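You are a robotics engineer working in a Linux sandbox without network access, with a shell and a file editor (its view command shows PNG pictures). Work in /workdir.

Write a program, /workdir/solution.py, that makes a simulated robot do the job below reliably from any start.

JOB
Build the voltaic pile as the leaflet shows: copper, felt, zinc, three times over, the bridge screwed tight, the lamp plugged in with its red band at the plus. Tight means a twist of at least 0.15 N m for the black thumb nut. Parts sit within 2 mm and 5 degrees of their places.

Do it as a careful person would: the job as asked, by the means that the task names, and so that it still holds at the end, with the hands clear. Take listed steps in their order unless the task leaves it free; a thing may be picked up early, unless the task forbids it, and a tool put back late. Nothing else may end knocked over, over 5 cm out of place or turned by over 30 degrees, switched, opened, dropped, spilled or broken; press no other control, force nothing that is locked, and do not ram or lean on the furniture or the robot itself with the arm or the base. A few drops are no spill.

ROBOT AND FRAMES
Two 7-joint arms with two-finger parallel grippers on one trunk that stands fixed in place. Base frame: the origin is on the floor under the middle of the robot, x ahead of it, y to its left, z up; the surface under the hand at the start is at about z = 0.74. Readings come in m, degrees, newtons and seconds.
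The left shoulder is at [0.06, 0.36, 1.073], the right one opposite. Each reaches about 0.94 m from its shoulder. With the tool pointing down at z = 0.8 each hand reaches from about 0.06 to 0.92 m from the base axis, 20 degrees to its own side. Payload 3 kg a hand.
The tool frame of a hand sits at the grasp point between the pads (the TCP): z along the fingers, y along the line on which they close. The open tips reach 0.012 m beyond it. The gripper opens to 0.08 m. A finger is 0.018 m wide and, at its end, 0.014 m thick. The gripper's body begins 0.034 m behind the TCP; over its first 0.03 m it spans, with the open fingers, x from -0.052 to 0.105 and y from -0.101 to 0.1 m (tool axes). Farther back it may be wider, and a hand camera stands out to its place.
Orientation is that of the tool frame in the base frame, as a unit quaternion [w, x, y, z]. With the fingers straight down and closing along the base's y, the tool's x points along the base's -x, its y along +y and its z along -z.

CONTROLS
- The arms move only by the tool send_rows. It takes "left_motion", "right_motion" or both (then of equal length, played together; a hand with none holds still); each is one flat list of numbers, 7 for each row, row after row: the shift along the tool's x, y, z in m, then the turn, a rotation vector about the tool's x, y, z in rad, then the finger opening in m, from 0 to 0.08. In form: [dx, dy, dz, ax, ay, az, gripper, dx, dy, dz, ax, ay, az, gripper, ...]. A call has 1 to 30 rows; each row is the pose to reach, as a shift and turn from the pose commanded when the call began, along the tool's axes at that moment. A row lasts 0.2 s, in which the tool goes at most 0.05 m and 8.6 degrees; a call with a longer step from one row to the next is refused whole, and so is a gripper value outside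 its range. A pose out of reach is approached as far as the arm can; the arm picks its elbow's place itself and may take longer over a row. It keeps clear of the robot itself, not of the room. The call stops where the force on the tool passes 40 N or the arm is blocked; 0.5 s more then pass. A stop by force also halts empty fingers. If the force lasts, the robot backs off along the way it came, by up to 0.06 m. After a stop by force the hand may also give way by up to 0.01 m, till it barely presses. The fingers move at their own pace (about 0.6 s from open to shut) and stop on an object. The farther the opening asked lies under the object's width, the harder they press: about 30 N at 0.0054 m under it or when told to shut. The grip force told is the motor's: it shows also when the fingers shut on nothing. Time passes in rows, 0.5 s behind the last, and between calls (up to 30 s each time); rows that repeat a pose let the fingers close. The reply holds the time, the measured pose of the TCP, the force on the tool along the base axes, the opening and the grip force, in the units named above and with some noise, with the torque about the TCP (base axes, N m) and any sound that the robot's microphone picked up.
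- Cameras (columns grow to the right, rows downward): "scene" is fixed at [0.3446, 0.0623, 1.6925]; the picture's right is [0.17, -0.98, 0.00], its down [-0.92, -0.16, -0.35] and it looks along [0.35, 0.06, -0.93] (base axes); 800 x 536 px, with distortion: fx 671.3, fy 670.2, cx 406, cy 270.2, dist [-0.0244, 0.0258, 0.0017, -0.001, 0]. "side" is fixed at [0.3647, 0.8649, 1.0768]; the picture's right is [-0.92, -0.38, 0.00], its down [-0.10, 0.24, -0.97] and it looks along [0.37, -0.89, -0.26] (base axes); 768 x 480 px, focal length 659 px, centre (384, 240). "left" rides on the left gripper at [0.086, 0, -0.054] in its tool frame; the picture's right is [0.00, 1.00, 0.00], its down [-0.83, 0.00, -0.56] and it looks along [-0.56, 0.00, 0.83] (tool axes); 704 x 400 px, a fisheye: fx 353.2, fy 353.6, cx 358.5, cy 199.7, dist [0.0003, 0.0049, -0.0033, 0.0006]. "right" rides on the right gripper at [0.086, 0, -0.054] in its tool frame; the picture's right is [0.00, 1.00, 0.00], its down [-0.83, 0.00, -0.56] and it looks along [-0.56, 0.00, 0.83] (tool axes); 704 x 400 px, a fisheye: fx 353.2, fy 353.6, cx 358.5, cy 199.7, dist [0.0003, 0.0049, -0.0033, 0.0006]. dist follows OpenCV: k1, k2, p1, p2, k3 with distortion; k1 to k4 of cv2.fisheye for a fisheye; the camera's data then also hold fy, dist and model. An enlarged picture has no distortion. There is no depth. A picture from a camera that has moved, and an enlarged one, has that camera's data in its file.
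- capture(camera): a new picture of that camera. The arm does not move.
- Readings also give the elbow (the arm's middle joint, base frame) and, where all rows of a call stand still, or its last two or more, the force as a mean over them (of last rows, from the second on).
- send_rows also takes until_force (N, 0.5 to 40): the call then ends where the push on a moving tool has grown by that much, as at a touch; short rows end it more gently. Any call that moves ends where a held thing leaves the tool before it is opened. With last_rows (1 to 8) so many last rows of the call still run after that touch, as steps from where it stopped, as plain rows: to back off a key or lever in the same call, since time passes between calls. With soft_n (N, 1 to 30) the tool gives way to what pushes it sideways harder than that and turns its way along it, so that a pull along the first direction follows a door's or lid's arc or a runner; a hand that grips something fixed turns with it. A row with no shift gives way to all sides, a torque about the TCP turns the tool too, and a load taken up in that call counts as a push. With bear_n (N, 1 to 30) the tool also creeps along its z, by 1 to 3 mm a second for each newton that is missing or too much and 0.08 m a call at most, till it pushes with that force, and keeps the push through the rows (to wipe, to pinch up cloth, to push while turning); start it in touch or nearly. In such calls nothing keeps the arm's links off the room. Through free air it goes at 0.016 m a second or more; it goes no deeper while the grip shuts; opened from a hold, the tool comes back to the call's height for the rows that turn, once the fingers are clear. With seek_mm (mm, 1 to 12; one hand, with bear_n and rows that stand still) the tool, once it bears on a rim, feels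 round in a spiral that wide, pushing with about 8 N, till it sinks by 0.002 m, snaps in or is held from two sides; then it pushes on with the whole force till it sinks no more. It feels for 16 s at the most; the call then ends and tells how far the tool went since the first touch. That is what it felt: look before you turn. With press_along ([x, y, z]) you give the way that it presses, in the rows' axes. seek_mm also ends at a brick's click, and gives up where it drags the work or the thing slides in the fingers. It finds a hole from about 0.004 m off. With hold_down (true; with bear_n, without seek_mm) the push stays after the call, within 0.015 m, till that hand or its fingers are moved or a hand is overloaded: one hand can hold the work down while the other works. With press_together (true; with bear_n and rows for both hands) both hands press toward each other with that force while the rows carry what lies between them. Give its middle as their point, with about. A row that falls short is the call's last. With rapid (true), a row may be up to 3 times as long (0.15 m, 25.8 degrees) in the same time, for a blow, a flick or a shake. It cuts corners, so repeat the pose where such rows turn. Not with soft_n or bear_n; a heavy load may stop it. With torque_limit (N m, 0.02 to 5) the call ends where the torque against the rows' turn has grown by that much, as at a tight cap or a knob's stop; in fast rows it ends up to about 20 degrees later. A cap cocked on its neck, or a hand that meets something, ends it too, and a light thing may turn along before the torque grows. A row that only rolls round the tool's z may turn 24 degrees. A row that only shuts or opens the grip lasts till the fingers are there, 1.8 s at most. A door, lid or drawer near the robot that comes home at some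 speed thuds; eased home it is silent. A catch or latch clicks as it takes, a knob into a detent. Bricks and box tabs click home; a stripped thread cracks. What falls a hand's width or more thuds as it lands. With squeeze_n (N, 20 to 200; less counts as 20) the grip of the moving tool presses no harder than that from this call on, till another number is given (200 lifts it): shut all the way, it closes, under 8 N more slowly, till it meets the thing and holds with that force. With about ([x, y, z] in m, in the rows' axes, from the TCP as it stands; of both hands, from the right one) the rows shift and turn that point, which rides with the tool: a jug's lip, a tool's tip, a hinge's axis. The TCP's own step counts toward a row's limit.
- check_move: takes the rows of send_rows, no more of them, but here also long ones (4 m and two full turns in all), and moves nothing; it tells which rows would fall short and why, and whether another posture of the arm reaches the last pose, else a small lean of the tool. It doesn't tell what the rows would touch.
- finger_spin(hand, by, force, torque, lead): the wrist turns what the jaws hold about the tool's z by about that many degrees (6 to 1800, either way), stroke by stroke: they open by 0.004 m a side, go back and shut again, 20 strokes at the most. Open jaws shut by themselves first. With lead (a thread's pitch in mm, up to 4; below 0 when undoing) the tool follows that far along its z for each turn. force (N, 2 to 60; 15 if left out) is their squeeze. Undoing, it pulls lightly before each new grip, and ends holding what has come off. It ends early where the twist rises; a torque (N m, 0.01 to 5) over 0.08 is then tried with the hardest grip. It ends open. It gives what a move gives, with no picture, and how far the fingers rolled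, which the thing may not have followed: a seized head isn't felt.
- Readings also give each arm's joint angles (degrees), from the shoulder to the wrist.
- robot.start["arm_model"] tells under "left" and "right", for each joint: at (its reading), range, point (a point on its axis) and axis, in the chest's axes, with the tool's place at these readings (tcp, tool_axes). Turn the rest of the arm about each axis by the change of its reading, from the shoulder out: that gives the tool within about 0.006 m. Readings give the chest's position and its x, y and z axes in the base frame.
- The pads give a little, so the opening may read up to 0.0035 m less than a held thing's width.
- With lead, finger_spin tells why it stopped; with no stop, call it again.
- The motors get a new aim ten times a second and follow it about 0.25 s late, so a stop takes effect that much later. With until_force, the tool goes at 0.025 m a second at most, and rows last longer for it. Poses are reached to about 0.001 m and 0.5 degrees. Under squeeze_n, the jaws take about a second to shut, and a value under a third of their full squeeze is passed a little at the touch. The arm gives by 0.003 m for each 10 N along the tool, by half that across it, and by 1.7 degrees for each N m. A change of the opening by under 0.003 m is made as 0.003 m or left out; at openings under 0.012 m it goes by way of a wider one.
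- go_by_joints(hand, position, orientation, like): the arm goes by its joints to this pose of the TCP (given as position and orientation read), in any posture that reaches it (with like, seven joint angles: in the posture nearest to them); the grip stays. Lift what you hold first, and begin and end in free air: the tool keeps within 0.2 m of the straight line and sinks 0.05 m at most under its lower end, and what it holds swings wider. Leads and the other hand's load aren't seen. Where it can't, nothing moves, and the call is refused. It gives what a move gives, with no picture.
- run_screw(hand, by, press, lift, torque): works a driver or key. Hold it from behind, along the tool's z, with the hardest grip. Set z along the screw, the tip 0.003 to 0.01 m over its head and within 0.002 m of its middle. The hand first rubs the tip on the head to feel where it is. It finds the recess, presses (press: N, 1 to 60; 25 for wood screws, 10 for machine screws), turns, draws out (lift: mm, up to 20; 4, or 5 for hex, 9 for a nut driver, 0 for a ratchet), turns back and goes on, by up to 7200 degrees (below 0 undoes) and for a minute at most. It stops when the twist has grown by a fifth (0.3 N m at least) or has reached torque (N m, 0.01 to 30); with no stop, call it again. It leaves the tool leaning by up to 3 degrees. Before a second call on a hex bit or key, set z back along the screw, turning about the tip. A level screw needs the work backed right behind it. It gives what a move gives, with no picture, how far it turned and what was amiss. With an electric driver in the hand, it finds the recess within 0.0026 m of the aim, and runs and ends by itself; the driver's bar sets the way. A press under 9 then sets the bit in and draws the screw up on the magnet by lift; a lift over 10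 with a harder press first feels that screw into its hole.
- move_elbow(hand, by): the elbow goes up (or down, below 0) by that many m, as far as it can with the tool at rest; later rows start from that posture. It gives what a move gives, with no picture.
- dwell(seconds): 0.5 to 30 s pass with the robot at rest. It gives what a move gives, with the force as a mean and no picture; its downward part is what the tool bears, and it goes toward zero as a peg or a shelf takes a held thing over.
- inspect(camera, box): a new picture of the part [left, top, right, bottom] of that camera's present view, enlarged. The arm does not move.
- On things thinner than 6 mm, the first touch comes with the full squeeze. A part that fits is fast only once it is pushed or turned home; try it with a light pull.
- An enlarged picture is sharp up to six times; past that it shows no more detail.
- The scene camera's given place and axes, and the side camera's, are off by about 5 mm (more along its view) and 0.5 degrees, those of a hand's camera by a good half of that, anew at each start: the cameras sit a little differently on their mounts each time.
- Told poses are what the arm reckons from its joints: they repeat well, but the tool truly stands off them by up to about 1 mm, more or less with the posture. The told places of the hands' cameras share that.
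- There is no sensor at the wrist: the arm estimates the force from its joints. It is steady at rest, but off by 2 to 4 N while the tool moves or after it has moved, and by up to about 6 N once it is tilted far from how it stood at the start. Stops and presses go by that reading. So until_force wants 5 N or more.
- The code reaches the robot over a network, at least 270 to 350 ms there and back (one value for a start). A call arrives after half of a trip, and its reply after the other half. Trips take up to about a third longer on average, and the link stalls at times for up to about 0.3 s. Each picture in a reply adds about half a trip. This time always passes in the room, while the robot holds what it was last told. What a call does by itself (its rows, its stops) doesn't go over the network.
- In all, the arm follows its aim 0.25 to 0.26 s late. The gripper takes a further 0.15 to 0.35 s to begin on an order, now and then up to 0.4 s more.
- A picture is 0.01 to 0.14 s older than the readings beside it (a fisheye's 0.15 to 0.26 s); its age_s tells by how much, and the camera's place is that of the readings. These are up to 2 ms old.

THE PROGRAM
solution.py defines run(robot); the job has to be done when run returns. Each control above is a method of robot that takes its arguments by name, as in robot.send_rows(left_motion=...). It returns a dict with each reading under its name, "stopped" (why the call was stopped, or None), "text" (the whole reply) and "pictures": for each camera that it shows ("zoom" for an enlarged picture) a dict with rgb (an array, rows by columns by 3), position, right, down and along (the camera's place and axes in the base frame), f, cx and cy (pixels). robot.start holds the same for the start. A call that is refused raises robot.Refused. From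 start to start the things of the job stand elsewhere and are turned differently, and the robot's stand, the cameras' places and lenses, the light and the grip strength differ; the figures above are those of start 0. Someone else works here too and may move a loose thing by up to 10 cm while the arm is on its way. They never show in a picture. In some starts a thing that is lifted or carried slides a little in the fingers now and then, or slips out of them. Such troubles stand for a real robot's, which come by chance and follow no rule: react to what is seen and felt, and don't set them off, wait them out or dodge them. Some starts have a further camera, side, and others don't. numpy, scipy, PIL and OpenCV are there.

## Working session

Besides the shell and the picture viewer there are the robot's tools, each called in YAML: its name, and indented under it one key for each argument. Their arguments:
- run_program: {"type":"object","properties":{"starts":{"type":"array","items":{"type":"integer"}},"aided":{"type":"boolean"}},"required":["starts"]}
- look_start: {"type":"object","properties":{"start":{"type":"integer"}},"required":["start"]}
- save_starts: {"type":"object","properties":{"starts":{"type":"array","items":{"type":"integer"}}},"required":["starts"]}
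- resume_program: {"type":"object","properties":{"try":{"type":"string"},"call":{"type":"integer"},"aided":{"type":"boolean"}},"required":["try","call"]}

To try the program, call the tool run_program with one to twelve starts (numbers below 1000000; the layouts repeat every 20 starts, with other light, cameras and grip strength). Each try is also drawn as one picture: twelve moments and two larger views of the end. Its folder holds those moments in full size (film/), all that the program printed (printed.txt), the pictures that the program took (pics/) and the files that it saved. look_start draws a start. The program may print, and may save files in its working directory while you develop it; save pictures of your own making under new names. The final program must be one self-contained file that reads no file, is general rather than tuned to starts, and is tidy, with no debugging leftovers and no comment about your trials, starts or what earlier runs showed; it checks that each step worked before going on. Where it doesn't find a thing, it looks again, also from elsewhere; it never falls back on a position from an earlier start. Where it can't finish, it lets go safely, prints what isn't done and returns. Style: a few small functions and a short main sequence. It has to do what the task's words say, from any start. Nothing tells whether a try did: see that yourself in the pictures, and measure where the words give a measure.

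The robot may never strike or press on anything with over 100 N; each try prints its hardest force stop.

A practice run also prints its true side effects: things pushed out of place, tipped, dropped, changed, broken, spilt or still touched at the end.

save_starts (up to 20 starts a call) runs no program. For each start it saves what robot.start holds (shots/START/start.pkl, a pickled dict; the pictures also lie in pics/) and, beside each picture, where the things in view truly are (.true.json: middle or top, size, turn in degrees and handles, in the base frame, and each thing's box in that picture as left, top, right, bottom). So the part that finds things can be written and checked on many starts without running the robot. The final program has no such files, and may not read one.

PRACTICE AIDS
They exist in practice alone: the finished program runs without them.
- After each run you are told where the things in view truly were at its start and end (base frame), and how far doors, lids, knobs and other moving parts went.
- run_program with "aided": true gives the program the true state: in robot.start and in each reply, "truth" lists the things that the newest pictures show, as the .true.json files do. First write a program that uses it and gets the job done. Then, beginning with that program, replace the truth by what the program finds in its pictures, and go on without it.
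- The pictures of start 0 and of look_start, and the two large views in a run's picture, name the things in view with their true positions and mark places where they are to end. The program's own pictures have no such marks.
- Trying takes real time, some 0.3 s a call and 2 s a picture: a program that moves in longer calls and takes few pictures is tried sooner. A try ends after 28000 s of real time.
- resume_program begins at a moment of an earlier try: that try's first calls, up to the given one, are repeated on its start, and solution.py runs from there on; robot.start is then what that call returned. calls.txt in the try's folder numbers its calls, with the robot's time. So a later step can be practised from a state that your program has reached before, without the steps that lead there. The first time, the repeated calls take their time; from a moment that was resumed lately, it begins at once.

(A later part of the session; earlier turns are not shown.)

```bash
cd /workdir; ls; ls dev; wc -l dev/p*.py solution.py; ls runs | tail -30
```

```text
dev
pics
runs
shots
solution.py
start0
v
ba1.pkl
ba1.py
ba2.py
ba3.py
bat.py
cal.pkl
dbg.py
drop.py
e.py
e1.py
e10.py
e11.py
e12.py
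e2.py
e3.py
e4.py
e5.py
e6.py
e7.py
e8.py
e9.py
ed1.py
ed2.py
ev1.py
ev10.py
ev2.py
ev3.py
ev4.py
ev5.py
ev6.py
ev7.py
ev8.py
ev9.py
fixR.pkl
lib0.py
m1.py
mc.py
mk.sh
mkres.py
old
p1_geometry.py
p2_models.py
p3_vision.py
p4_arm.py
p5_bench.py
p6_job.py
plan.py
prog.py
prog_old.py
px.py
res.py
show.py
sub.py
summ.py
t.py
t1.py
t2.py
t3.py
tools.py
vis0.py
w1.py
w2.py
x1.py
x2.py
x3.py
x5.py
x6.py
x7.py
x8.py
xlib.py
    94 dev/p1_geometry.py
   212 dev/p2_models.py
   214 dev/p3_vision.py
   232 dev/p4_arm.py
   294 dev/p5_bench.py
   277 dev/p6_job.py
    28 dev/plan.py
  1323 dev/prog.py
  1304 dev/prog_old.py
    18 dev/px.py
  1387 solution.py
  5383 total
037_start2
038_start0
038_start1
038_start10
038_start17
038_start18
038_start19
039_start19
040_start100
040_start101
040_start102
040_start104
040_start117
040_start118
041_start103
041_start105
041_start106
041_start107
041_start108
041_start109
041_start110
041_start119
042_start111
042_start112
042_start113
042_start114
042_start115
042_start116
043_start114
044_start114
```

```bash
cd /workdir/dev; cat mk.sh; cat p1_geometry.py p2_models.py
```

```text
#!/bin/bash
cd /workdir/dev; cat p[1-9]_*.py > prog.py
if [ -n "$1" ]; then cat prog.py "$@" > ../solution.py; fi
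cd ..; python3 -B -c "import solution" && python3 -m pyflakes solution.py 2>/dev/null | head; echo built
"""Builds the voltaic pile: nine discs, the bridge, two thumb nuts and the lamp plug.

Everything is found with the hand cameras, by fitting small models of the parts to the pictures.
Poses are 4 x 4 matrices in metres; the models are written in millimetres.
"""
import re
from collections import Counter
from contextlib import suppress
from dataclasses import dataclass, field, replace
from itertools import product

import cv2
import numpy as np
from scipy.ndimage import maximum_filter
from scipy.optimize import least_squares
from scipy.spatial.transform import Rotation

MM = 0.001
TABLE = 0.74
TWIST = 0.25       # N m for the nuts, well over the 0.15 asked for
X, Y, Z = np.eye(3)
inv = np.linalg.inv


class Mishap(Exception):
    """A step didn't go as planned."""


# ---------------------------------------------------------------- poses

def pose(position=(0, 0, 0), rotation=np.eye(3)):
    T = np.eye(4)
    T[:3, :3], T[:3, 3] = rotation, position
    return T


def shift(x=0, y=0, z=0):
    """A shift in millimetres."""
    return pose(np.array([x, y, z]) * MM)


def turn(axis, degrees):
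    return pose(rotation=Rotation.from_euler(axis, degrees, degrees=True).as_matrix())


def nudge(T, steps, axes=np.eye(3)):
    """T shifted (mm) and turned (degrees) about its own origin; steps holds six numbers or rows of six."""
    steps = np.asarray(steps, float)
    out = np.tile(T, steps.shape[:-1] + (1, 1))
    out[..., :3, 3] += steps[..., :3] @ axes.T * MM
    out[..., :3, :3] = Rotation.from_rotvec(steps[..., 3:] @ axes.T, degrees=True).as_matrix() @ T[:3, :3]
    return out


def difference(A, B):
    """The nudge that takes pose A to pose B."""
    return np.r_[(B[:3, 3] - A[:3, 3]) / MM, Rotation.from_matrix(B[:3, :3] @ A[:3, :3].T).as_rotvec(degrees=True)]


def carry(T, points):
    """Points moved by a pose, or by each of a stack of poses."""
    return points @ np.swapaxes(T[..., :3, :3], -1, -2) + T[..., None, :3, 3]


def unit(v):
    return v / (np.linalg.norm(v, axis=-1, keepdims=True) + 1e-12)


def angle(a, b):
    return np.degrees(np.arccos(np.clip(np.sum(a * b, -1), -1, 1)))


def gap(A, B):
    """How far two poses differ, in mm and in degrees."""
    return np.linalg.norm(difference(A, B).reshape(2, 3), axis=1)


def apart(A, B):
    """The level distance between two poses, in mm."""
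    return np.hypot(*(A[:2, 3] - B[:2, 3])) / MM


def heading(T):
    """The turn about the vertical, told by the pose's y axis."""
    return np.degrees(np.arctan2(-T[..., 0, 1], T[..., 1, 1]))


def levelled(T, within=180):
    """T with its steepest axis set upright, if that takes less than so many degrees."""
    axis = T[:3, np.argmax(abs(T[2, :3]))]
    axis = axis * np.sign(axis[2])
    return nudge(T, [0, 0, 0, *unit(np.cross(axis, Z)) * angle(axis, Z)]) if angle(axis, Z) < within else T


# ---------------------------------------------------------------- models of the things
# An edge row: point, tangent, a normal that must face the camera, one that must face away,
# the colour by which the inside differs (zero: any), and an outward offset for rounded edges.
# A paint row: point, normal, area and colour class.

ANY, LIGHTER, REDDER = np.zeros(3), np.ones(3) / 1.7, np.array([0.8, -0.4, -0.4])
GREY, DARK, BLACK, PALE, BLUE, COPPER, BRASS, RED = range(8)
FACES = (X, -X, Y, -Y, Z, -Z)

POST_X, STUD_X, SOCKET_X = -62, 12, 78   # along the stand, whose origin is the middle of its top
PLATE_TOP, POST_TOP = 4.5, 59
ON_POST = 9.5                            # so far down the post a disc is safe to let go
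STAND_TOP, BOARD_TOP, PEG_TOP, HOLDER_TOP = 20, 8, 16.5, 25.5   # over the table
PIN, PITCH, THREAD = 14, 1.25, 8.5       # the plug's pins' length; the nuts' pitch and way down


def line(a, b, colour=ANY, radius=0, front=ANY, back=ANY, step=1.5):
    a, b = np.array(a, float), np.array(b, float)
    n = max(2, int(np.linalg.norm(b - a) / step))
    points = a + (b - a) * (np.arange(n)[:, None] + 0.5) / n
    return np.hstack([points * MM, np.tile([*unit(b - a), *front, *back, *colour, radius * MM], (n, 1))])


def rod(a, b, radius, colour=ANY, step=1.5, front=ANY, back=ANY):
    return np.vstack([line(*ends, colour, radius, front, back, step) for ends in ((a, b), (b, a))])


def ring(centre, radius, colour=ANY, n=32, side=None, round_by=0, face=ANY):
    """A level circle; side may limit it to its "near" or "far" half. If it bounds a face, the whole circle
    shows while that face is well in view, or the near half while it isn't."""
    a = np.arange(n) * 2 * np.pi / n
    out = np.column_stack([np.cos(a), np.sin(a), 0 * a])
    slant = 0.4 * out * face.any()
    front, back = {"near": (out, face - slant), "far": (0 * out, out), None: (slant + face, slant - face)}[side]
    tangent = np.cross(face if face.any() else Z, out)
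    return np.hstack([(centre + radius * out) * MM, tangent, front, back, np.tile([*colour, round_by * MM], (n, 1))])


def rectangle(x, y, z, colour=ANY, step=2, far_side=False):
    corners = np.array([(-x, -y, z), (x, -y, z), (x, y, z), (-x, y, z), (-x, -y, z)])
    return np.vstack([line(a, b, colour, back=np.cross(unit(b - a), Z) * far_side, step=step)
                      for a, b in zip(corners, corners[1:])])


def outline(middle, half, corner):
    """The edges of a box with rounded corners, each one visible where it is part of the outline."""
    edges = []
    for front, back in product(FACES, FACES):
        if np.cross(front, back).any():
            centre = middle + (front + back) * np.subtract(half, corner)
            reach = np.cross(front, back) * np.subtract(half, 1.5)
            edges.append(line(centre - reach, centre + reach, ANY, corner, front, back))
    return np.vstack(edges)


def wire(corners, colour):
    points = np.array([(x, y, 0.6) for x, y in corners])
    return np.vstack([rod(a + 3 * unit(b - a), b - 3 * unit(b - a), 0.7, colour, 2.5)
                      for a, b in zip(points, points[1:])])


def patch(centre, u, v, colour, step=4.0, weight=1):
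    """A painted rectangle with the half sides u and v; it faces along u x v."""
    nu, nv = (max(1, round(2 * np.linalg.norm(side) / step)) for side in (u, v))
    normal = np.cross(u, v)
    return np.array([[*(centre + ((2 * i + 1) / nu - 1) * u + ((2 * j + 1) / nv - 1) * v) * MM, *unit(normal),
                      weight * 4 * np.linalg.norm(normal) / (nu * nv), colour]
                     for i in range(nu) for j in range(nv)])


def round_patch(centre, inner, outer, colour, weight=1, up=1):
    rows = patch(np.array(centre, float), outer * X, up * outer * Y, colour, outer / 5, weight)
    radius = np.linalg.norm(rows[:, :3] / MM - centre, axis=1)
    return rows[(radius > inner) & (radius < outer)]


def block(x, y, z=0):
    return np.array(list(product((-x, x), (-y, y), (0, z)))) * MM


def drum(radius, z=0):
    return np.array([(radius * np.cos(a), radius * np.sin(a), h) for a in np.arange(0, 6.2, 0.3) for h in (0, z)]) * MM


@dataclass
class Model:
    edges: np.ndarray
    paint: np.ndarray
    half: tuple                 # half the size of its body, mm
    spots: dict                 # the colour classes to look for, each with half the width of its spot
    levels: tuple               # heights over the table at which it may rest, the likeliest first
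    symmetry: int = 360         # it is the same after a turn by so many degrees
    rests: tuple = (np.eye(4),)
    middle: np.ndarray = field(default_factory=lambda: np.zeros(3))

    def centre(self, T):
        return T[:3, :3] @ self.middle * MM + T[:3, 3]

    def body(self):
        x, y, z = self.half
        return (drum(x, 2 * z) if self.symmetry == 1 else block(x, y, 2 * z)) + (self.middle - z * Z) * MM

    def level(self, T):
        """How high its body's lowest point is over the table, in mm."""
        return (carry(T, self.body())[:, 2].min() - TABLE) / MM

    def turnings(self, rest, step):
        """The turns about the vertical in which it looks different when it rests that way."""
        return range(0, self.symmetry if abs(rest[2, 2]) > 0.5 else 360, step)

    def turned_like(self, T, other):
        """Of the poses that look the same as T, the one that is nearest to the other."""
        return T @ turn("z", self.symmetry * round(heading(inv(T) @ other) / self.symmetry))

    def squashed(self, width):
        """A soft thing as it looks between jaws that are so far apart."""
        edges = self.edges.copy()
        edges[:, 1] *= width / (2 * self.half[1])
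        return replace(self, edges=edges)


def disc_model(colour, thickness, bulge):
    rim, foot = (thickness - 0.5) * Z, ring(0.5 * Z, 21.5, n=64, side="near", round_by=0.45)
    foot[:, 8] = -0.35     # from steeply above it merges with the rim
    edges = np.vstack([ring(rim, 21.5, n=64, side="far", round_by=bulge), foot, ring(thickness * Z, 4.53),
                       ring(thickness * Z, 21.5, n=16, side="near"), ring(rim, 22, n=16, side="near")])
    return Model(edges, round_patch(thickness * Z, 5, 22, colour), (22, 22, thickness / 2), {colour: 21},
                 (PEG_TOP, 0, BOARD_TOP, STAND_TOP), 1, middle=thickness / 2 * Z)


def nut_model():
    """A knurled head on a narrow collar."""
    collar = ring(0 * Z, 7.3, n=24, side="near", face=-Z)
    collar[:, 8] = -1     # from above the head hides it
    edges = [collar, ring(0 * Z, 7.3, face=-Z), rod(5 * Z, 13.4 * Z, 12.9, step=0.8)]
    paint = [patch(12 * out + 9 * Z, 4.7 * np.cross(Z, out), 4.5 * Z, DARK)
             for out in (turn("z", a)[:3, 0] for a in range(0, 360, 45))]
    for up, head, bore in ((1, 14 * Z, 14 * Z), (-1, 4.4 * Z, 0 * Z)):
        edges += [ring(head, 12, n=48, face=up * Z), ring(head, 12.7, n=24, side="near", face=up * Z),
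                  ring(bore, 4.35, -LIGHTER, 40, face=up * Z)]
        paint += [round_patch(head, 4.5, 12, GREY, up=up), round_patch(bore, 0, 3.8, BLACK, up=up)]
    rests = (np.eye(4), shift(z=14) @ turn("y", 180), shift(-9, 0, 12.5) @ turn("y", 90))
    return Model(np.vstack(edges), np.vstack(paint), (12.5, 12.5, 7), {GREY: 13, BLACK: 4}, (BOARD_TOP, 0, STAND_TOP), 1,
                 rests, 7 * Z)


def bridge_model():
    edges = np.vstack([outline(2 * Z, (50.85, 10.9, 2), 0.5), rectangle(50.6, 10.8, 3.8, step=4),
                       ring((-36.9, 0, 4), 4.7), ring((36.9, 0, 4), 4.7)])
    paint = patch(4 * Z, 51 * X, 11 * Y, BRASS)
    paint = paint[np.hypot(abs(paint[:, 0]) - 37 * MM, paint[:, 1]) > 5 * MM]
    return Model(edges, paint, (51, 11, 2), {BRASS: 25}, (PEG_TOP, 0, BOARD_TOP, STAND_TOP), 180, middle=2 * Z)


def plug_model():
    """The origin lies between the roots of the pins, z points to the lamp and y to the red band."""
    def banded(rows):
        return (rows[:, 1] > 10.9 * MM) & (rows[:, 2] > 8.3 * MM)

    half, middle = np.array([10.45, 18, 11]), 11 * Z
    body, band = outline(middle, half, 1.15), outline(middle, half, 0.4)
    edges = [body[~banded(body)], band[banded(band)], rod(24.5 * Z, 29 * Z, 4, REDDER, 1),
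             line((-9, 10.9, 22), (9, 10.9, 22), REDDER, front=Z), line((9, 18, 8.3), (-9, 18, 8.3), REDDER, front=Y)]
    for s in (1, -1):
        edges += [rod((0, y, -6), (0, y, -12), 2, ANY, 0.7, s * X - 1.3 * Z, -s * X) for y in (-9.5, 9.5)]
        edges += [line(*[(10.45 * s, 10.9, 21), (10.45 * s, 10.9, 9.5)][::s], REDDER, front=s * X, step=1),
                  line(*[(10.45 * s, 11.5, 8.3), (10.45 * s, 17, 8.3)][::s], REDDER, front=s * X, step=1)]
    paint = np.vstack([patch(middle + face * half, np.roll(face, 1) * half, np.cross(face, np.roll(face, 1)) * half,
                             PALE, 4.5) for face in FACES])
    paint[banded(paint), 6:] = paint[banded(paint), 6:] * [2, 0] + [0, RED]
    lamp = [patch(28 * Z + 3 * out, 3 * np.cross(Z, out), 4 * Z, RED, weight=2) for out in FACES[:4]]
    lying = [shift(-11 * s, 0, 10.45) @ turn("y", 90 * s) for s in (1, -1)]
    lying += [shift(0, 11 * s, 18) @ turn("x", 90 * s) for s in (1, -1)]
    return Model(np.vstack(edges), np.vstack([paint, *lamp]), tuple(half), {RED: 6},
                 (0, BOARD_TOP, STAND_TOP, HOLDER_TOP), 360, (shift(z=HOLDER_TOP), *lying), middle)


def stand_model():
    edges = [wire([(-61.1, 18.3), (-55.6, 45), (50, 45), (70.2, 15.7)], REDDER),
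             wire([(21.9, -9), (40.1, -30), (60, -28), (70.4, -15.6)], LIGHTER),
             rectangle(109.65, 59.7, -2.5, -LIGHTER, 6, far_side=True),
             rod((POST_X, 0, 25), (POST_X, 0, 52), 4, step=2)]
    edges += [ring((SOCKET_X, y, 0), 3.17, LIGHTER, 16) for y in (-9.5, 9.5)]
    edges += [rod((77.65, 34.5, 0) + 3 * arm, (77.65, 34.5, 0) + 8 * arm, 2, REDDER) for arm in (X, Y, -X, -Y)]
    edges += [rod((x, -45.5, 0), (x, -51.5, 0), 0.85, LIGHTER) for x in (-36.4, -28.5, -16.7, -2.6, 4.8, 7.8, 14.4)]
    edges += [rod((a, y, 0), (b, y, 0), 0.7, LIGHTER) for a, b, y in (
        (-35, -31.5, -51.5), (-31.5, -25.5, -45), (9, 12.5, -51.5), (15.5, 19.5, -51.5), (15.5, 19.5, -45))]
    top = patch(0 * Z, 110 * X, 60 * Y, DARK, 10)
    paint = [top[np.hypot(top[:, 0] - POST_X * MM, top[:, 1]) > 18 * MM],
             patch(np.array([78, 34.5, 0]), 2 * X, 8 * Y, RED, weight=10),
             patch(np.array([78, 34.5, 0]), 8 * X, 2 * Y, RED, weight=10),
             round_patch((POST_X, 0, PLATE_TOP), 5, 17, BRASS, 2)]
    return Model(np.vstack(edges), np.vstack(paint), (110, 60, 10), {DARK: 70}, (0,), rests=(shift(z=STAND_TOP),),
                 middle=-10 * Z)


def holder_model():
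    """The wooden block that takes the plug's pins; the origin is the middle of its top."""
    edges = np.vstack([rectangle(14.9, 21.9, 0)] + [ring((0, y, 0), 3.27, -LIGHTER) for y in (-9.5, 9.5)])
    return Model(edges, None, (15, 22, 9), None, (BOARD_TOP,), 180, middle=-9 * Z)


MODELS = {"copper": disc_model(COPPER, 4, 0.28), "felt": disc_model(BLUE, 6, 0.45), "zinc": disc_model(PALE, 4, 0.28),
          "bridge": bridge_model(), "nut": nut_model(), "plug": plug_model(),
          "stand": stand_model(), "holder": holder_model()}


def solids(kind):
    """A part as sets of points that span its convex pieces."""
    return [MODELS[kind].body()] + [block(2, 11.5, -PIN), drum(4, 33)] * (kind == "plug")
```

```bash
cd /workdir/dev; cat p3_vision.py
```

```text
# ---------------------------------------------------------------- seeing

FLAT, LEANING = np.array([3, 3, 0.1, 0.05, 0.05, 5]), np.array([4, 4, 4, 14, 14, 6])     # how far a guess may be off


def tones(rgb):
    """Lightness, redness and yellowness."""
    q = np.log(np.maximum(rgb, 0) + 6)
    return q.mean(-1), q[..., 0] - q[..., 1], (q[..., 0] + q[..., 1]) / 2 - q[..., 2]


def ramp(value, low, high):
    return np.clip((value - low) / (high - low), 0, 1)


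class View:
    """A picture of a hand camera. base and fix correct its told pose; wood is the table's tint in it."""

    def __init__(self, picture, base=np.eye(4), fix=np.eye(4), wood=None):
        axes = np.column_stack([picture["right"], picture["down"], picture["along"]])
        self.told = base @ pose(picture["position"], Rotation.from_matrix(axes).as_matrix())
        self.pose = self.told @ fix
        self.focal = np.array([picture["f"], picture.get("fy", picture["f"])])
        self.centre = np.array([picture["cx"], picture["cy"]]) - 0.25
        self.fisheye = [*picture["dist"][::-1], 1] if picture.get("model") == "fisheye" else None
        self.image = cv2.GaussianBlur(picture["rgb"].astype(np.float32), (0, 0), 0.7)
        self.size = np.array(self.image.shape[1::-1])
        light, red, yellow = tones(self.image)
        self.wood = wood or (np.median(red[:230, 100:-100]), np.median(yellow[:230, 100:-100]))
        red, yellow = red - self.wood[0], yellow - self.wood[1]
        wooden = (abs(red - 0.05) < 0.12) & (abs(yellow - 0.08) < 0.17)
        light = light - np.median(light[wooden] if wooden.any() else light)
        grey = ramp(yellow, -0.1, -0.2) * ramp(yellow, -0.7, -0.55) * ramp(red, 0.05, -0.05)
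        glare = ramp(self.image[..., 0], 235, 250) * ramp(light, 0.1, 0.2) * ramp(yellow, -0.12, -0.02)
        brass, scarlet = ramp(yellow - red, 0.25, 0.45), ramp(red - yellow, 0.1, 0.3) * ramp(red, 0.1, 0.25)
        copper = np.maximum(ramp(red + yellow, 0.38, 0.5), glare) * (1 - brass) * (1 - scarlet)
        self.colours = np.stack([grey, grey * ramp(light, -0.15, -0.35), ramp(light, -1.3, -1.9), grey * ramp(light, -0.7, -0.5),
                                 ramp(yellow, -0.55, -0.7), copper, np.maximum(brass, 0.6 * glare), scarlet])

    def project(self, points):
        c = (points - self.pose[:3, 3]) @ self.pose[:3, :3]
        if self.fisheye is None:
            scale = 1 / np.maximum(c[..., 2], MM)
        else:
            r = np.hypot(c[..., 0], c[..., 1]) + 1e-12
            theta = np.arctan2(r, c[..., 2])
            scale = theta * np.polyval(self.fisheye, theta ** 2) / r
        return c[..., :2] * scale[..., None] * self.focal + self.centre

    def inside(self, pixels, margin=3):
        return ((pixels > margin) & (pixels < self.size - 1 - margin)).all(-1)

    def colour_at(self, colour, points):
        """How much the points look like that colour class, from 0 to 1; 0.4 out of view."""
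        pixels = self.project(points)
        col, row = np.moveaxis(np.clip(pixels + 0.5, 0, self.size - 1).astype(int), -1, 0)
        return np.where(self.inside(pixels, 0), self.colours[colour, row, col], 0.4)


def paint_match(view, model, poses):
    """For each pose: the area that has the model's colours less the area that hasn't, and the share that has."""
    points = carry(poses, model.paint[:, :3])
    to_eye = view.pose[:3, 3] - points
    facing = np.sum(model.paint[:, 3:6] @ np.swapaxes(poses[..., :3, :3], -1, -2) * to_eye, -1)
    area = model.paint[:, 6] * np.maximum(facing, 0) / np.linalg.norm(to_eye, axis=-1) ** 3
    right = np.sum(area * view.colour_at(model.paint[:, 7].astype(int), points), -1)
    return 2 * right - area.sum(-1), right / (area.sum(-1) + 1e-9)


def edge_points(view, edges, T):
    """Where the edges lie as the camera sees them, their outward directions, and which are visible."""
    R = T[:3, :3].T
    points = carry(T, edges[:, :3])
    to_eye = unit(view.pose[:3, 3] - points)
    outward = unit(np.cross(edges[:, 3:6] @ R, to_eye))
    visible = (np.sum(edges[:, 6:9] @ R * to_eye, 1) >= 0) & (np.sum(edges[:, 9:12] @ R * to_eye, 1) <= 0)
    return points + outward * edges[:, 15:], outward, visible


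def seek_edges(view, edges, T, reach):
    """Looks across each edge, reach mm to both sides. Gives for the edges that it finds: their rows,
    the pixels found, the normals and the pixels per mm; and how many edges were in view."""
    points, outward, visible = edge_points(view, edges, T)
    pixels = view.project(points)
    visible &= view.inside(pixels)
    tangent = unit(view.project(points + edges[:, 3:6] @ T[:3, :3].T * MM) - pixels)
    normal = tangent[:, ::-1] * [1, -1]
    scale = np.sum(normal * (view.project(points + outward * MM) - pixels), 1)
    normal, scale = normal * np.sign(scale)[:, None], np.abs(scale) + 1e-9
    n = int(np.clip(2 * reach * np.median(scale), 3, 120)) + 3
    across = np.arange(-n, n + 1) / 2
    strip = (pixels[:, None] + across[:, None] * normal[:, None]).astype(np.float32)
    profile = sum(cv2.remap(view.image, strip + np.float32(side * tangent[:, None]), None, cv2.INTER_CUBIC,
                            borderMode=cv2.BORDER_REPLICATE) for side in (-1.5, 0, 1.5)) / 3
    slope, colour, across = (profile[:, :-4] - profile[:, 4:]) / 2, edges[:, 12:15], across[3:-3]
    strength = np.where(colour.any(1)[:, None], np.einsum("nsc,nc->ns", slope, colour), np.linalg.norm(slope, axis=2))
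    before, here, after = strength[:, :-2], strength[:, 1:-1], strength[:, 2:]
    peaks = np.where((here >= before) & (here > after) & (here > 3), here * np.exp(-(across / across[-1]) ** 2), 0)
    found = visible & peaks.any(1)
    best = peaks.argmax(1)[found]
    a, b, c = before[found, best], here[found, best], after[found, best]
    offset = across[best] + (a - c) / (a - 2 * b + c) / 4
    return edges[found], pixels[found] + offset[:, None] * normal[found], normal[found], scale[found], visible.sum()


def fit(view, model, start, spread, reaches=(3, 2, 1, 0.6), axes=np.eye(3)):
    """Fits the model's edges to the picture. spread tells how far start may be off (mm and degrees, along axes).
    Gives the pose and the share of the edges in view that fit."""
    x, prior = np.zeros(6), 1 / np.square(spread)
    for reach in reaches:
        rows, pixels, normal, scale, in_view = seek_edges(view, model.edges, nudge(start, x, axes), reach)
        if len(rows) < 12:
            return start, 0.0

        def misses(step):
            seen = view.project(edge_points(view, rows, nudge(start, step, axes))[0])
            return np.sum((seen - pixels) * normal, 1) / scale

        noise = 0.1 + 0.3 / scale
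        miss = misses(x)
        J = np.column_stack([(misses(x + 0.01 * e) - miss) / 0.01 for e in np.eye(6)])
        for _ in range(5):
            weight = 40 / len(rows) / noise ** 2 / (1 + (miss / np.maximum(noise, reach / 4)) ** 2)
            step = -np.linalg.solve(J.T * weight @ J + np.diag(prior), J.T @ (weight * miss) + prior * x)
            x, miss = x + step, miss + J @ step
    return nudge(start, x, axes), np.sum(abs(miss) < 0.2 + 0.4 / scale) / max(in_view, len(model.edges) / 8)


def best_first(fits):
    return sorted(fits, key=lambda found: -found[1])


def best_fit(view, model, start, spread, axes=np.eye(3), enough=0.7):
    """Like fit, but begins anew from poses round about for as long as the result is poor."""
    random, best = np.random.default_rng(0), (start, 0.0)
    for tries in range(16):
        begin = nudge(start, random.normal(size=6) * spread * min(tries, 1), axes)
        best = best_first([best, fit(view, model, begin, spread, (4, 2.5, 1.5, 1, 0.6), axes)])[0]
        if best[1] > enough:
            break
    return best


def seeds(view, model, colour, around, radius):
    """Spots like the model's of that colour, as points at the height of its top."""
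    size = model.spots[colour]
    step = max(2, size / 10)
    span = np.arange(-radius - 3 * size, radius + 3 * size, step) * MM
    grid = np.stack(np.broadcast_arrays(around[0] + span[:, None], around[1] + span,
                                        TABLE + (model.levels[0] + 2 * model.half[2]) * MM), -1)
    plane = view.colour_at(colour, grid).astype(np.float32)
    spot = cv2.GaussianBlur(plane, (0, 0), 0.5 * size / step) - cv2.GaussianBlur(plane, (0, 0), 1.3 * size / step)
    peaks = (spot == maximum_filter(spot, int(2 * size / step))) & (spot > 0.12)
    peaks &= view.inside(view.project(grid)) & (np.linalg.norm(grid[..., :2] - around[:2], axis=-1) < radius * MM)
    return grid[peaks][np.argsort(-spot[peaks])[:10]]


def paint_fit(view, model, seed, rest):
    """The pose near a seed in which the model, resting in that way, covers its colours best."""
    size, random = max(model.half), np.random.default_rng(0)
    offsets = np.linspace(-1, 1, 7) * (18 if RED in model.spots else size / 4)
    steps = [(dx, dy, 0, 0, 0, yaw) for dx, dy, yaw in product(offsets, offsets, model.turnings(rest, 15))]
    poses = nudge(pose((*seed[:2], TABLE + model.levels[0] * MM)), steps) @ rest
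    for scale in 0.75 ** np.arange(9):
        best = poses[paint_match(view, model, poses)[0].argmax()]
        spread = np.array([size / 8, size / 8, 0, 0, 0, 5]) * scale
        poses = nudge(best, np.vstack([np.zeros(6), random.normal(size=(60, 6)) * spread]))
    return best


def rated(view, model, T, share, doubt):
    """A fitted pose with its quality."""
    return T, share * paint_match(view, model, T)[1] - doubt - (not -6 < model.level(T) < HOLDER_TOP + 1)


def settle(view, model, guess, unlikely=0.0):
    """Fits a thing that is seen about as guessed. Most likely it lies flat at a known height, but it may lean."""
    ray, fits = model.centre(guess) - view.pose[:3, 3], []
    for level in model.levels:
        start = shift(*ray / ray[2] * (level - model.level(guess))) @ guess
        for spread, doubt in ((FLAT, 0), (LEANING, 0.15)):
            T, share = fit(view, model, start, spread, (3, 2, 1.4, 1, 0.6))
            fits.append(rated(view, model, T, share, unlikely + doubt + 0.03 * (level != model.levels[0])))
    return best_first(fits)[0]


def guesses(view, model, around, radius):
    """Poses within radius mm of a point in which the model has about the right colours."""
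    poses = [paint_fit(view, model, seed, rest) for colour in model.spots
             for seed, rest in product(seeds(view, model, colour, around, radius), model.rests)]
    return [T for T in poses if paint_match(view, model, T)[1] > 0.45]


def detect(view, model, around, radius):
    """The poses of the things like the model within radius mm of a point, the likeliest first."""
    kept = []
    for T, quality in best_first(settle(view, model, guess) for guess in guesses(view, model, around, radius)):
        ray = unit(model.centre(T) - view.pose[:3, 3])
        offsets = [np.linalg.norm(np.cross(model.centre(other) - model.centre(T), ray)) for other in kept]
        if quality > 0.25 and min(offsets, default=1) > 1.8 * min(model.half[:2]) * MM:
            kept.append(T)
    return kept


def identify(view, model, hint):
    """The likeliest pose of a thing that was last seen at the hint, and its quality."""
    found = [settle(view, model, levelled(hint, 30)), rated(view, model, *fit(view, model, hint, LEANING), 0.15)]
    found += [settle(view, model, guess, 0.04) for guess in guesses(view, model, model.centre(hint), 35)]
    for T, quality in best_first(found)[:6]:
        if quality > 0.25 and best_first(found)[0][1] < 0.75:
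            found.append(rated(view, model, *best_fit(view, model, T, LEANING, enough=0.9), 0.15))
    return best_first(found)[0]
```

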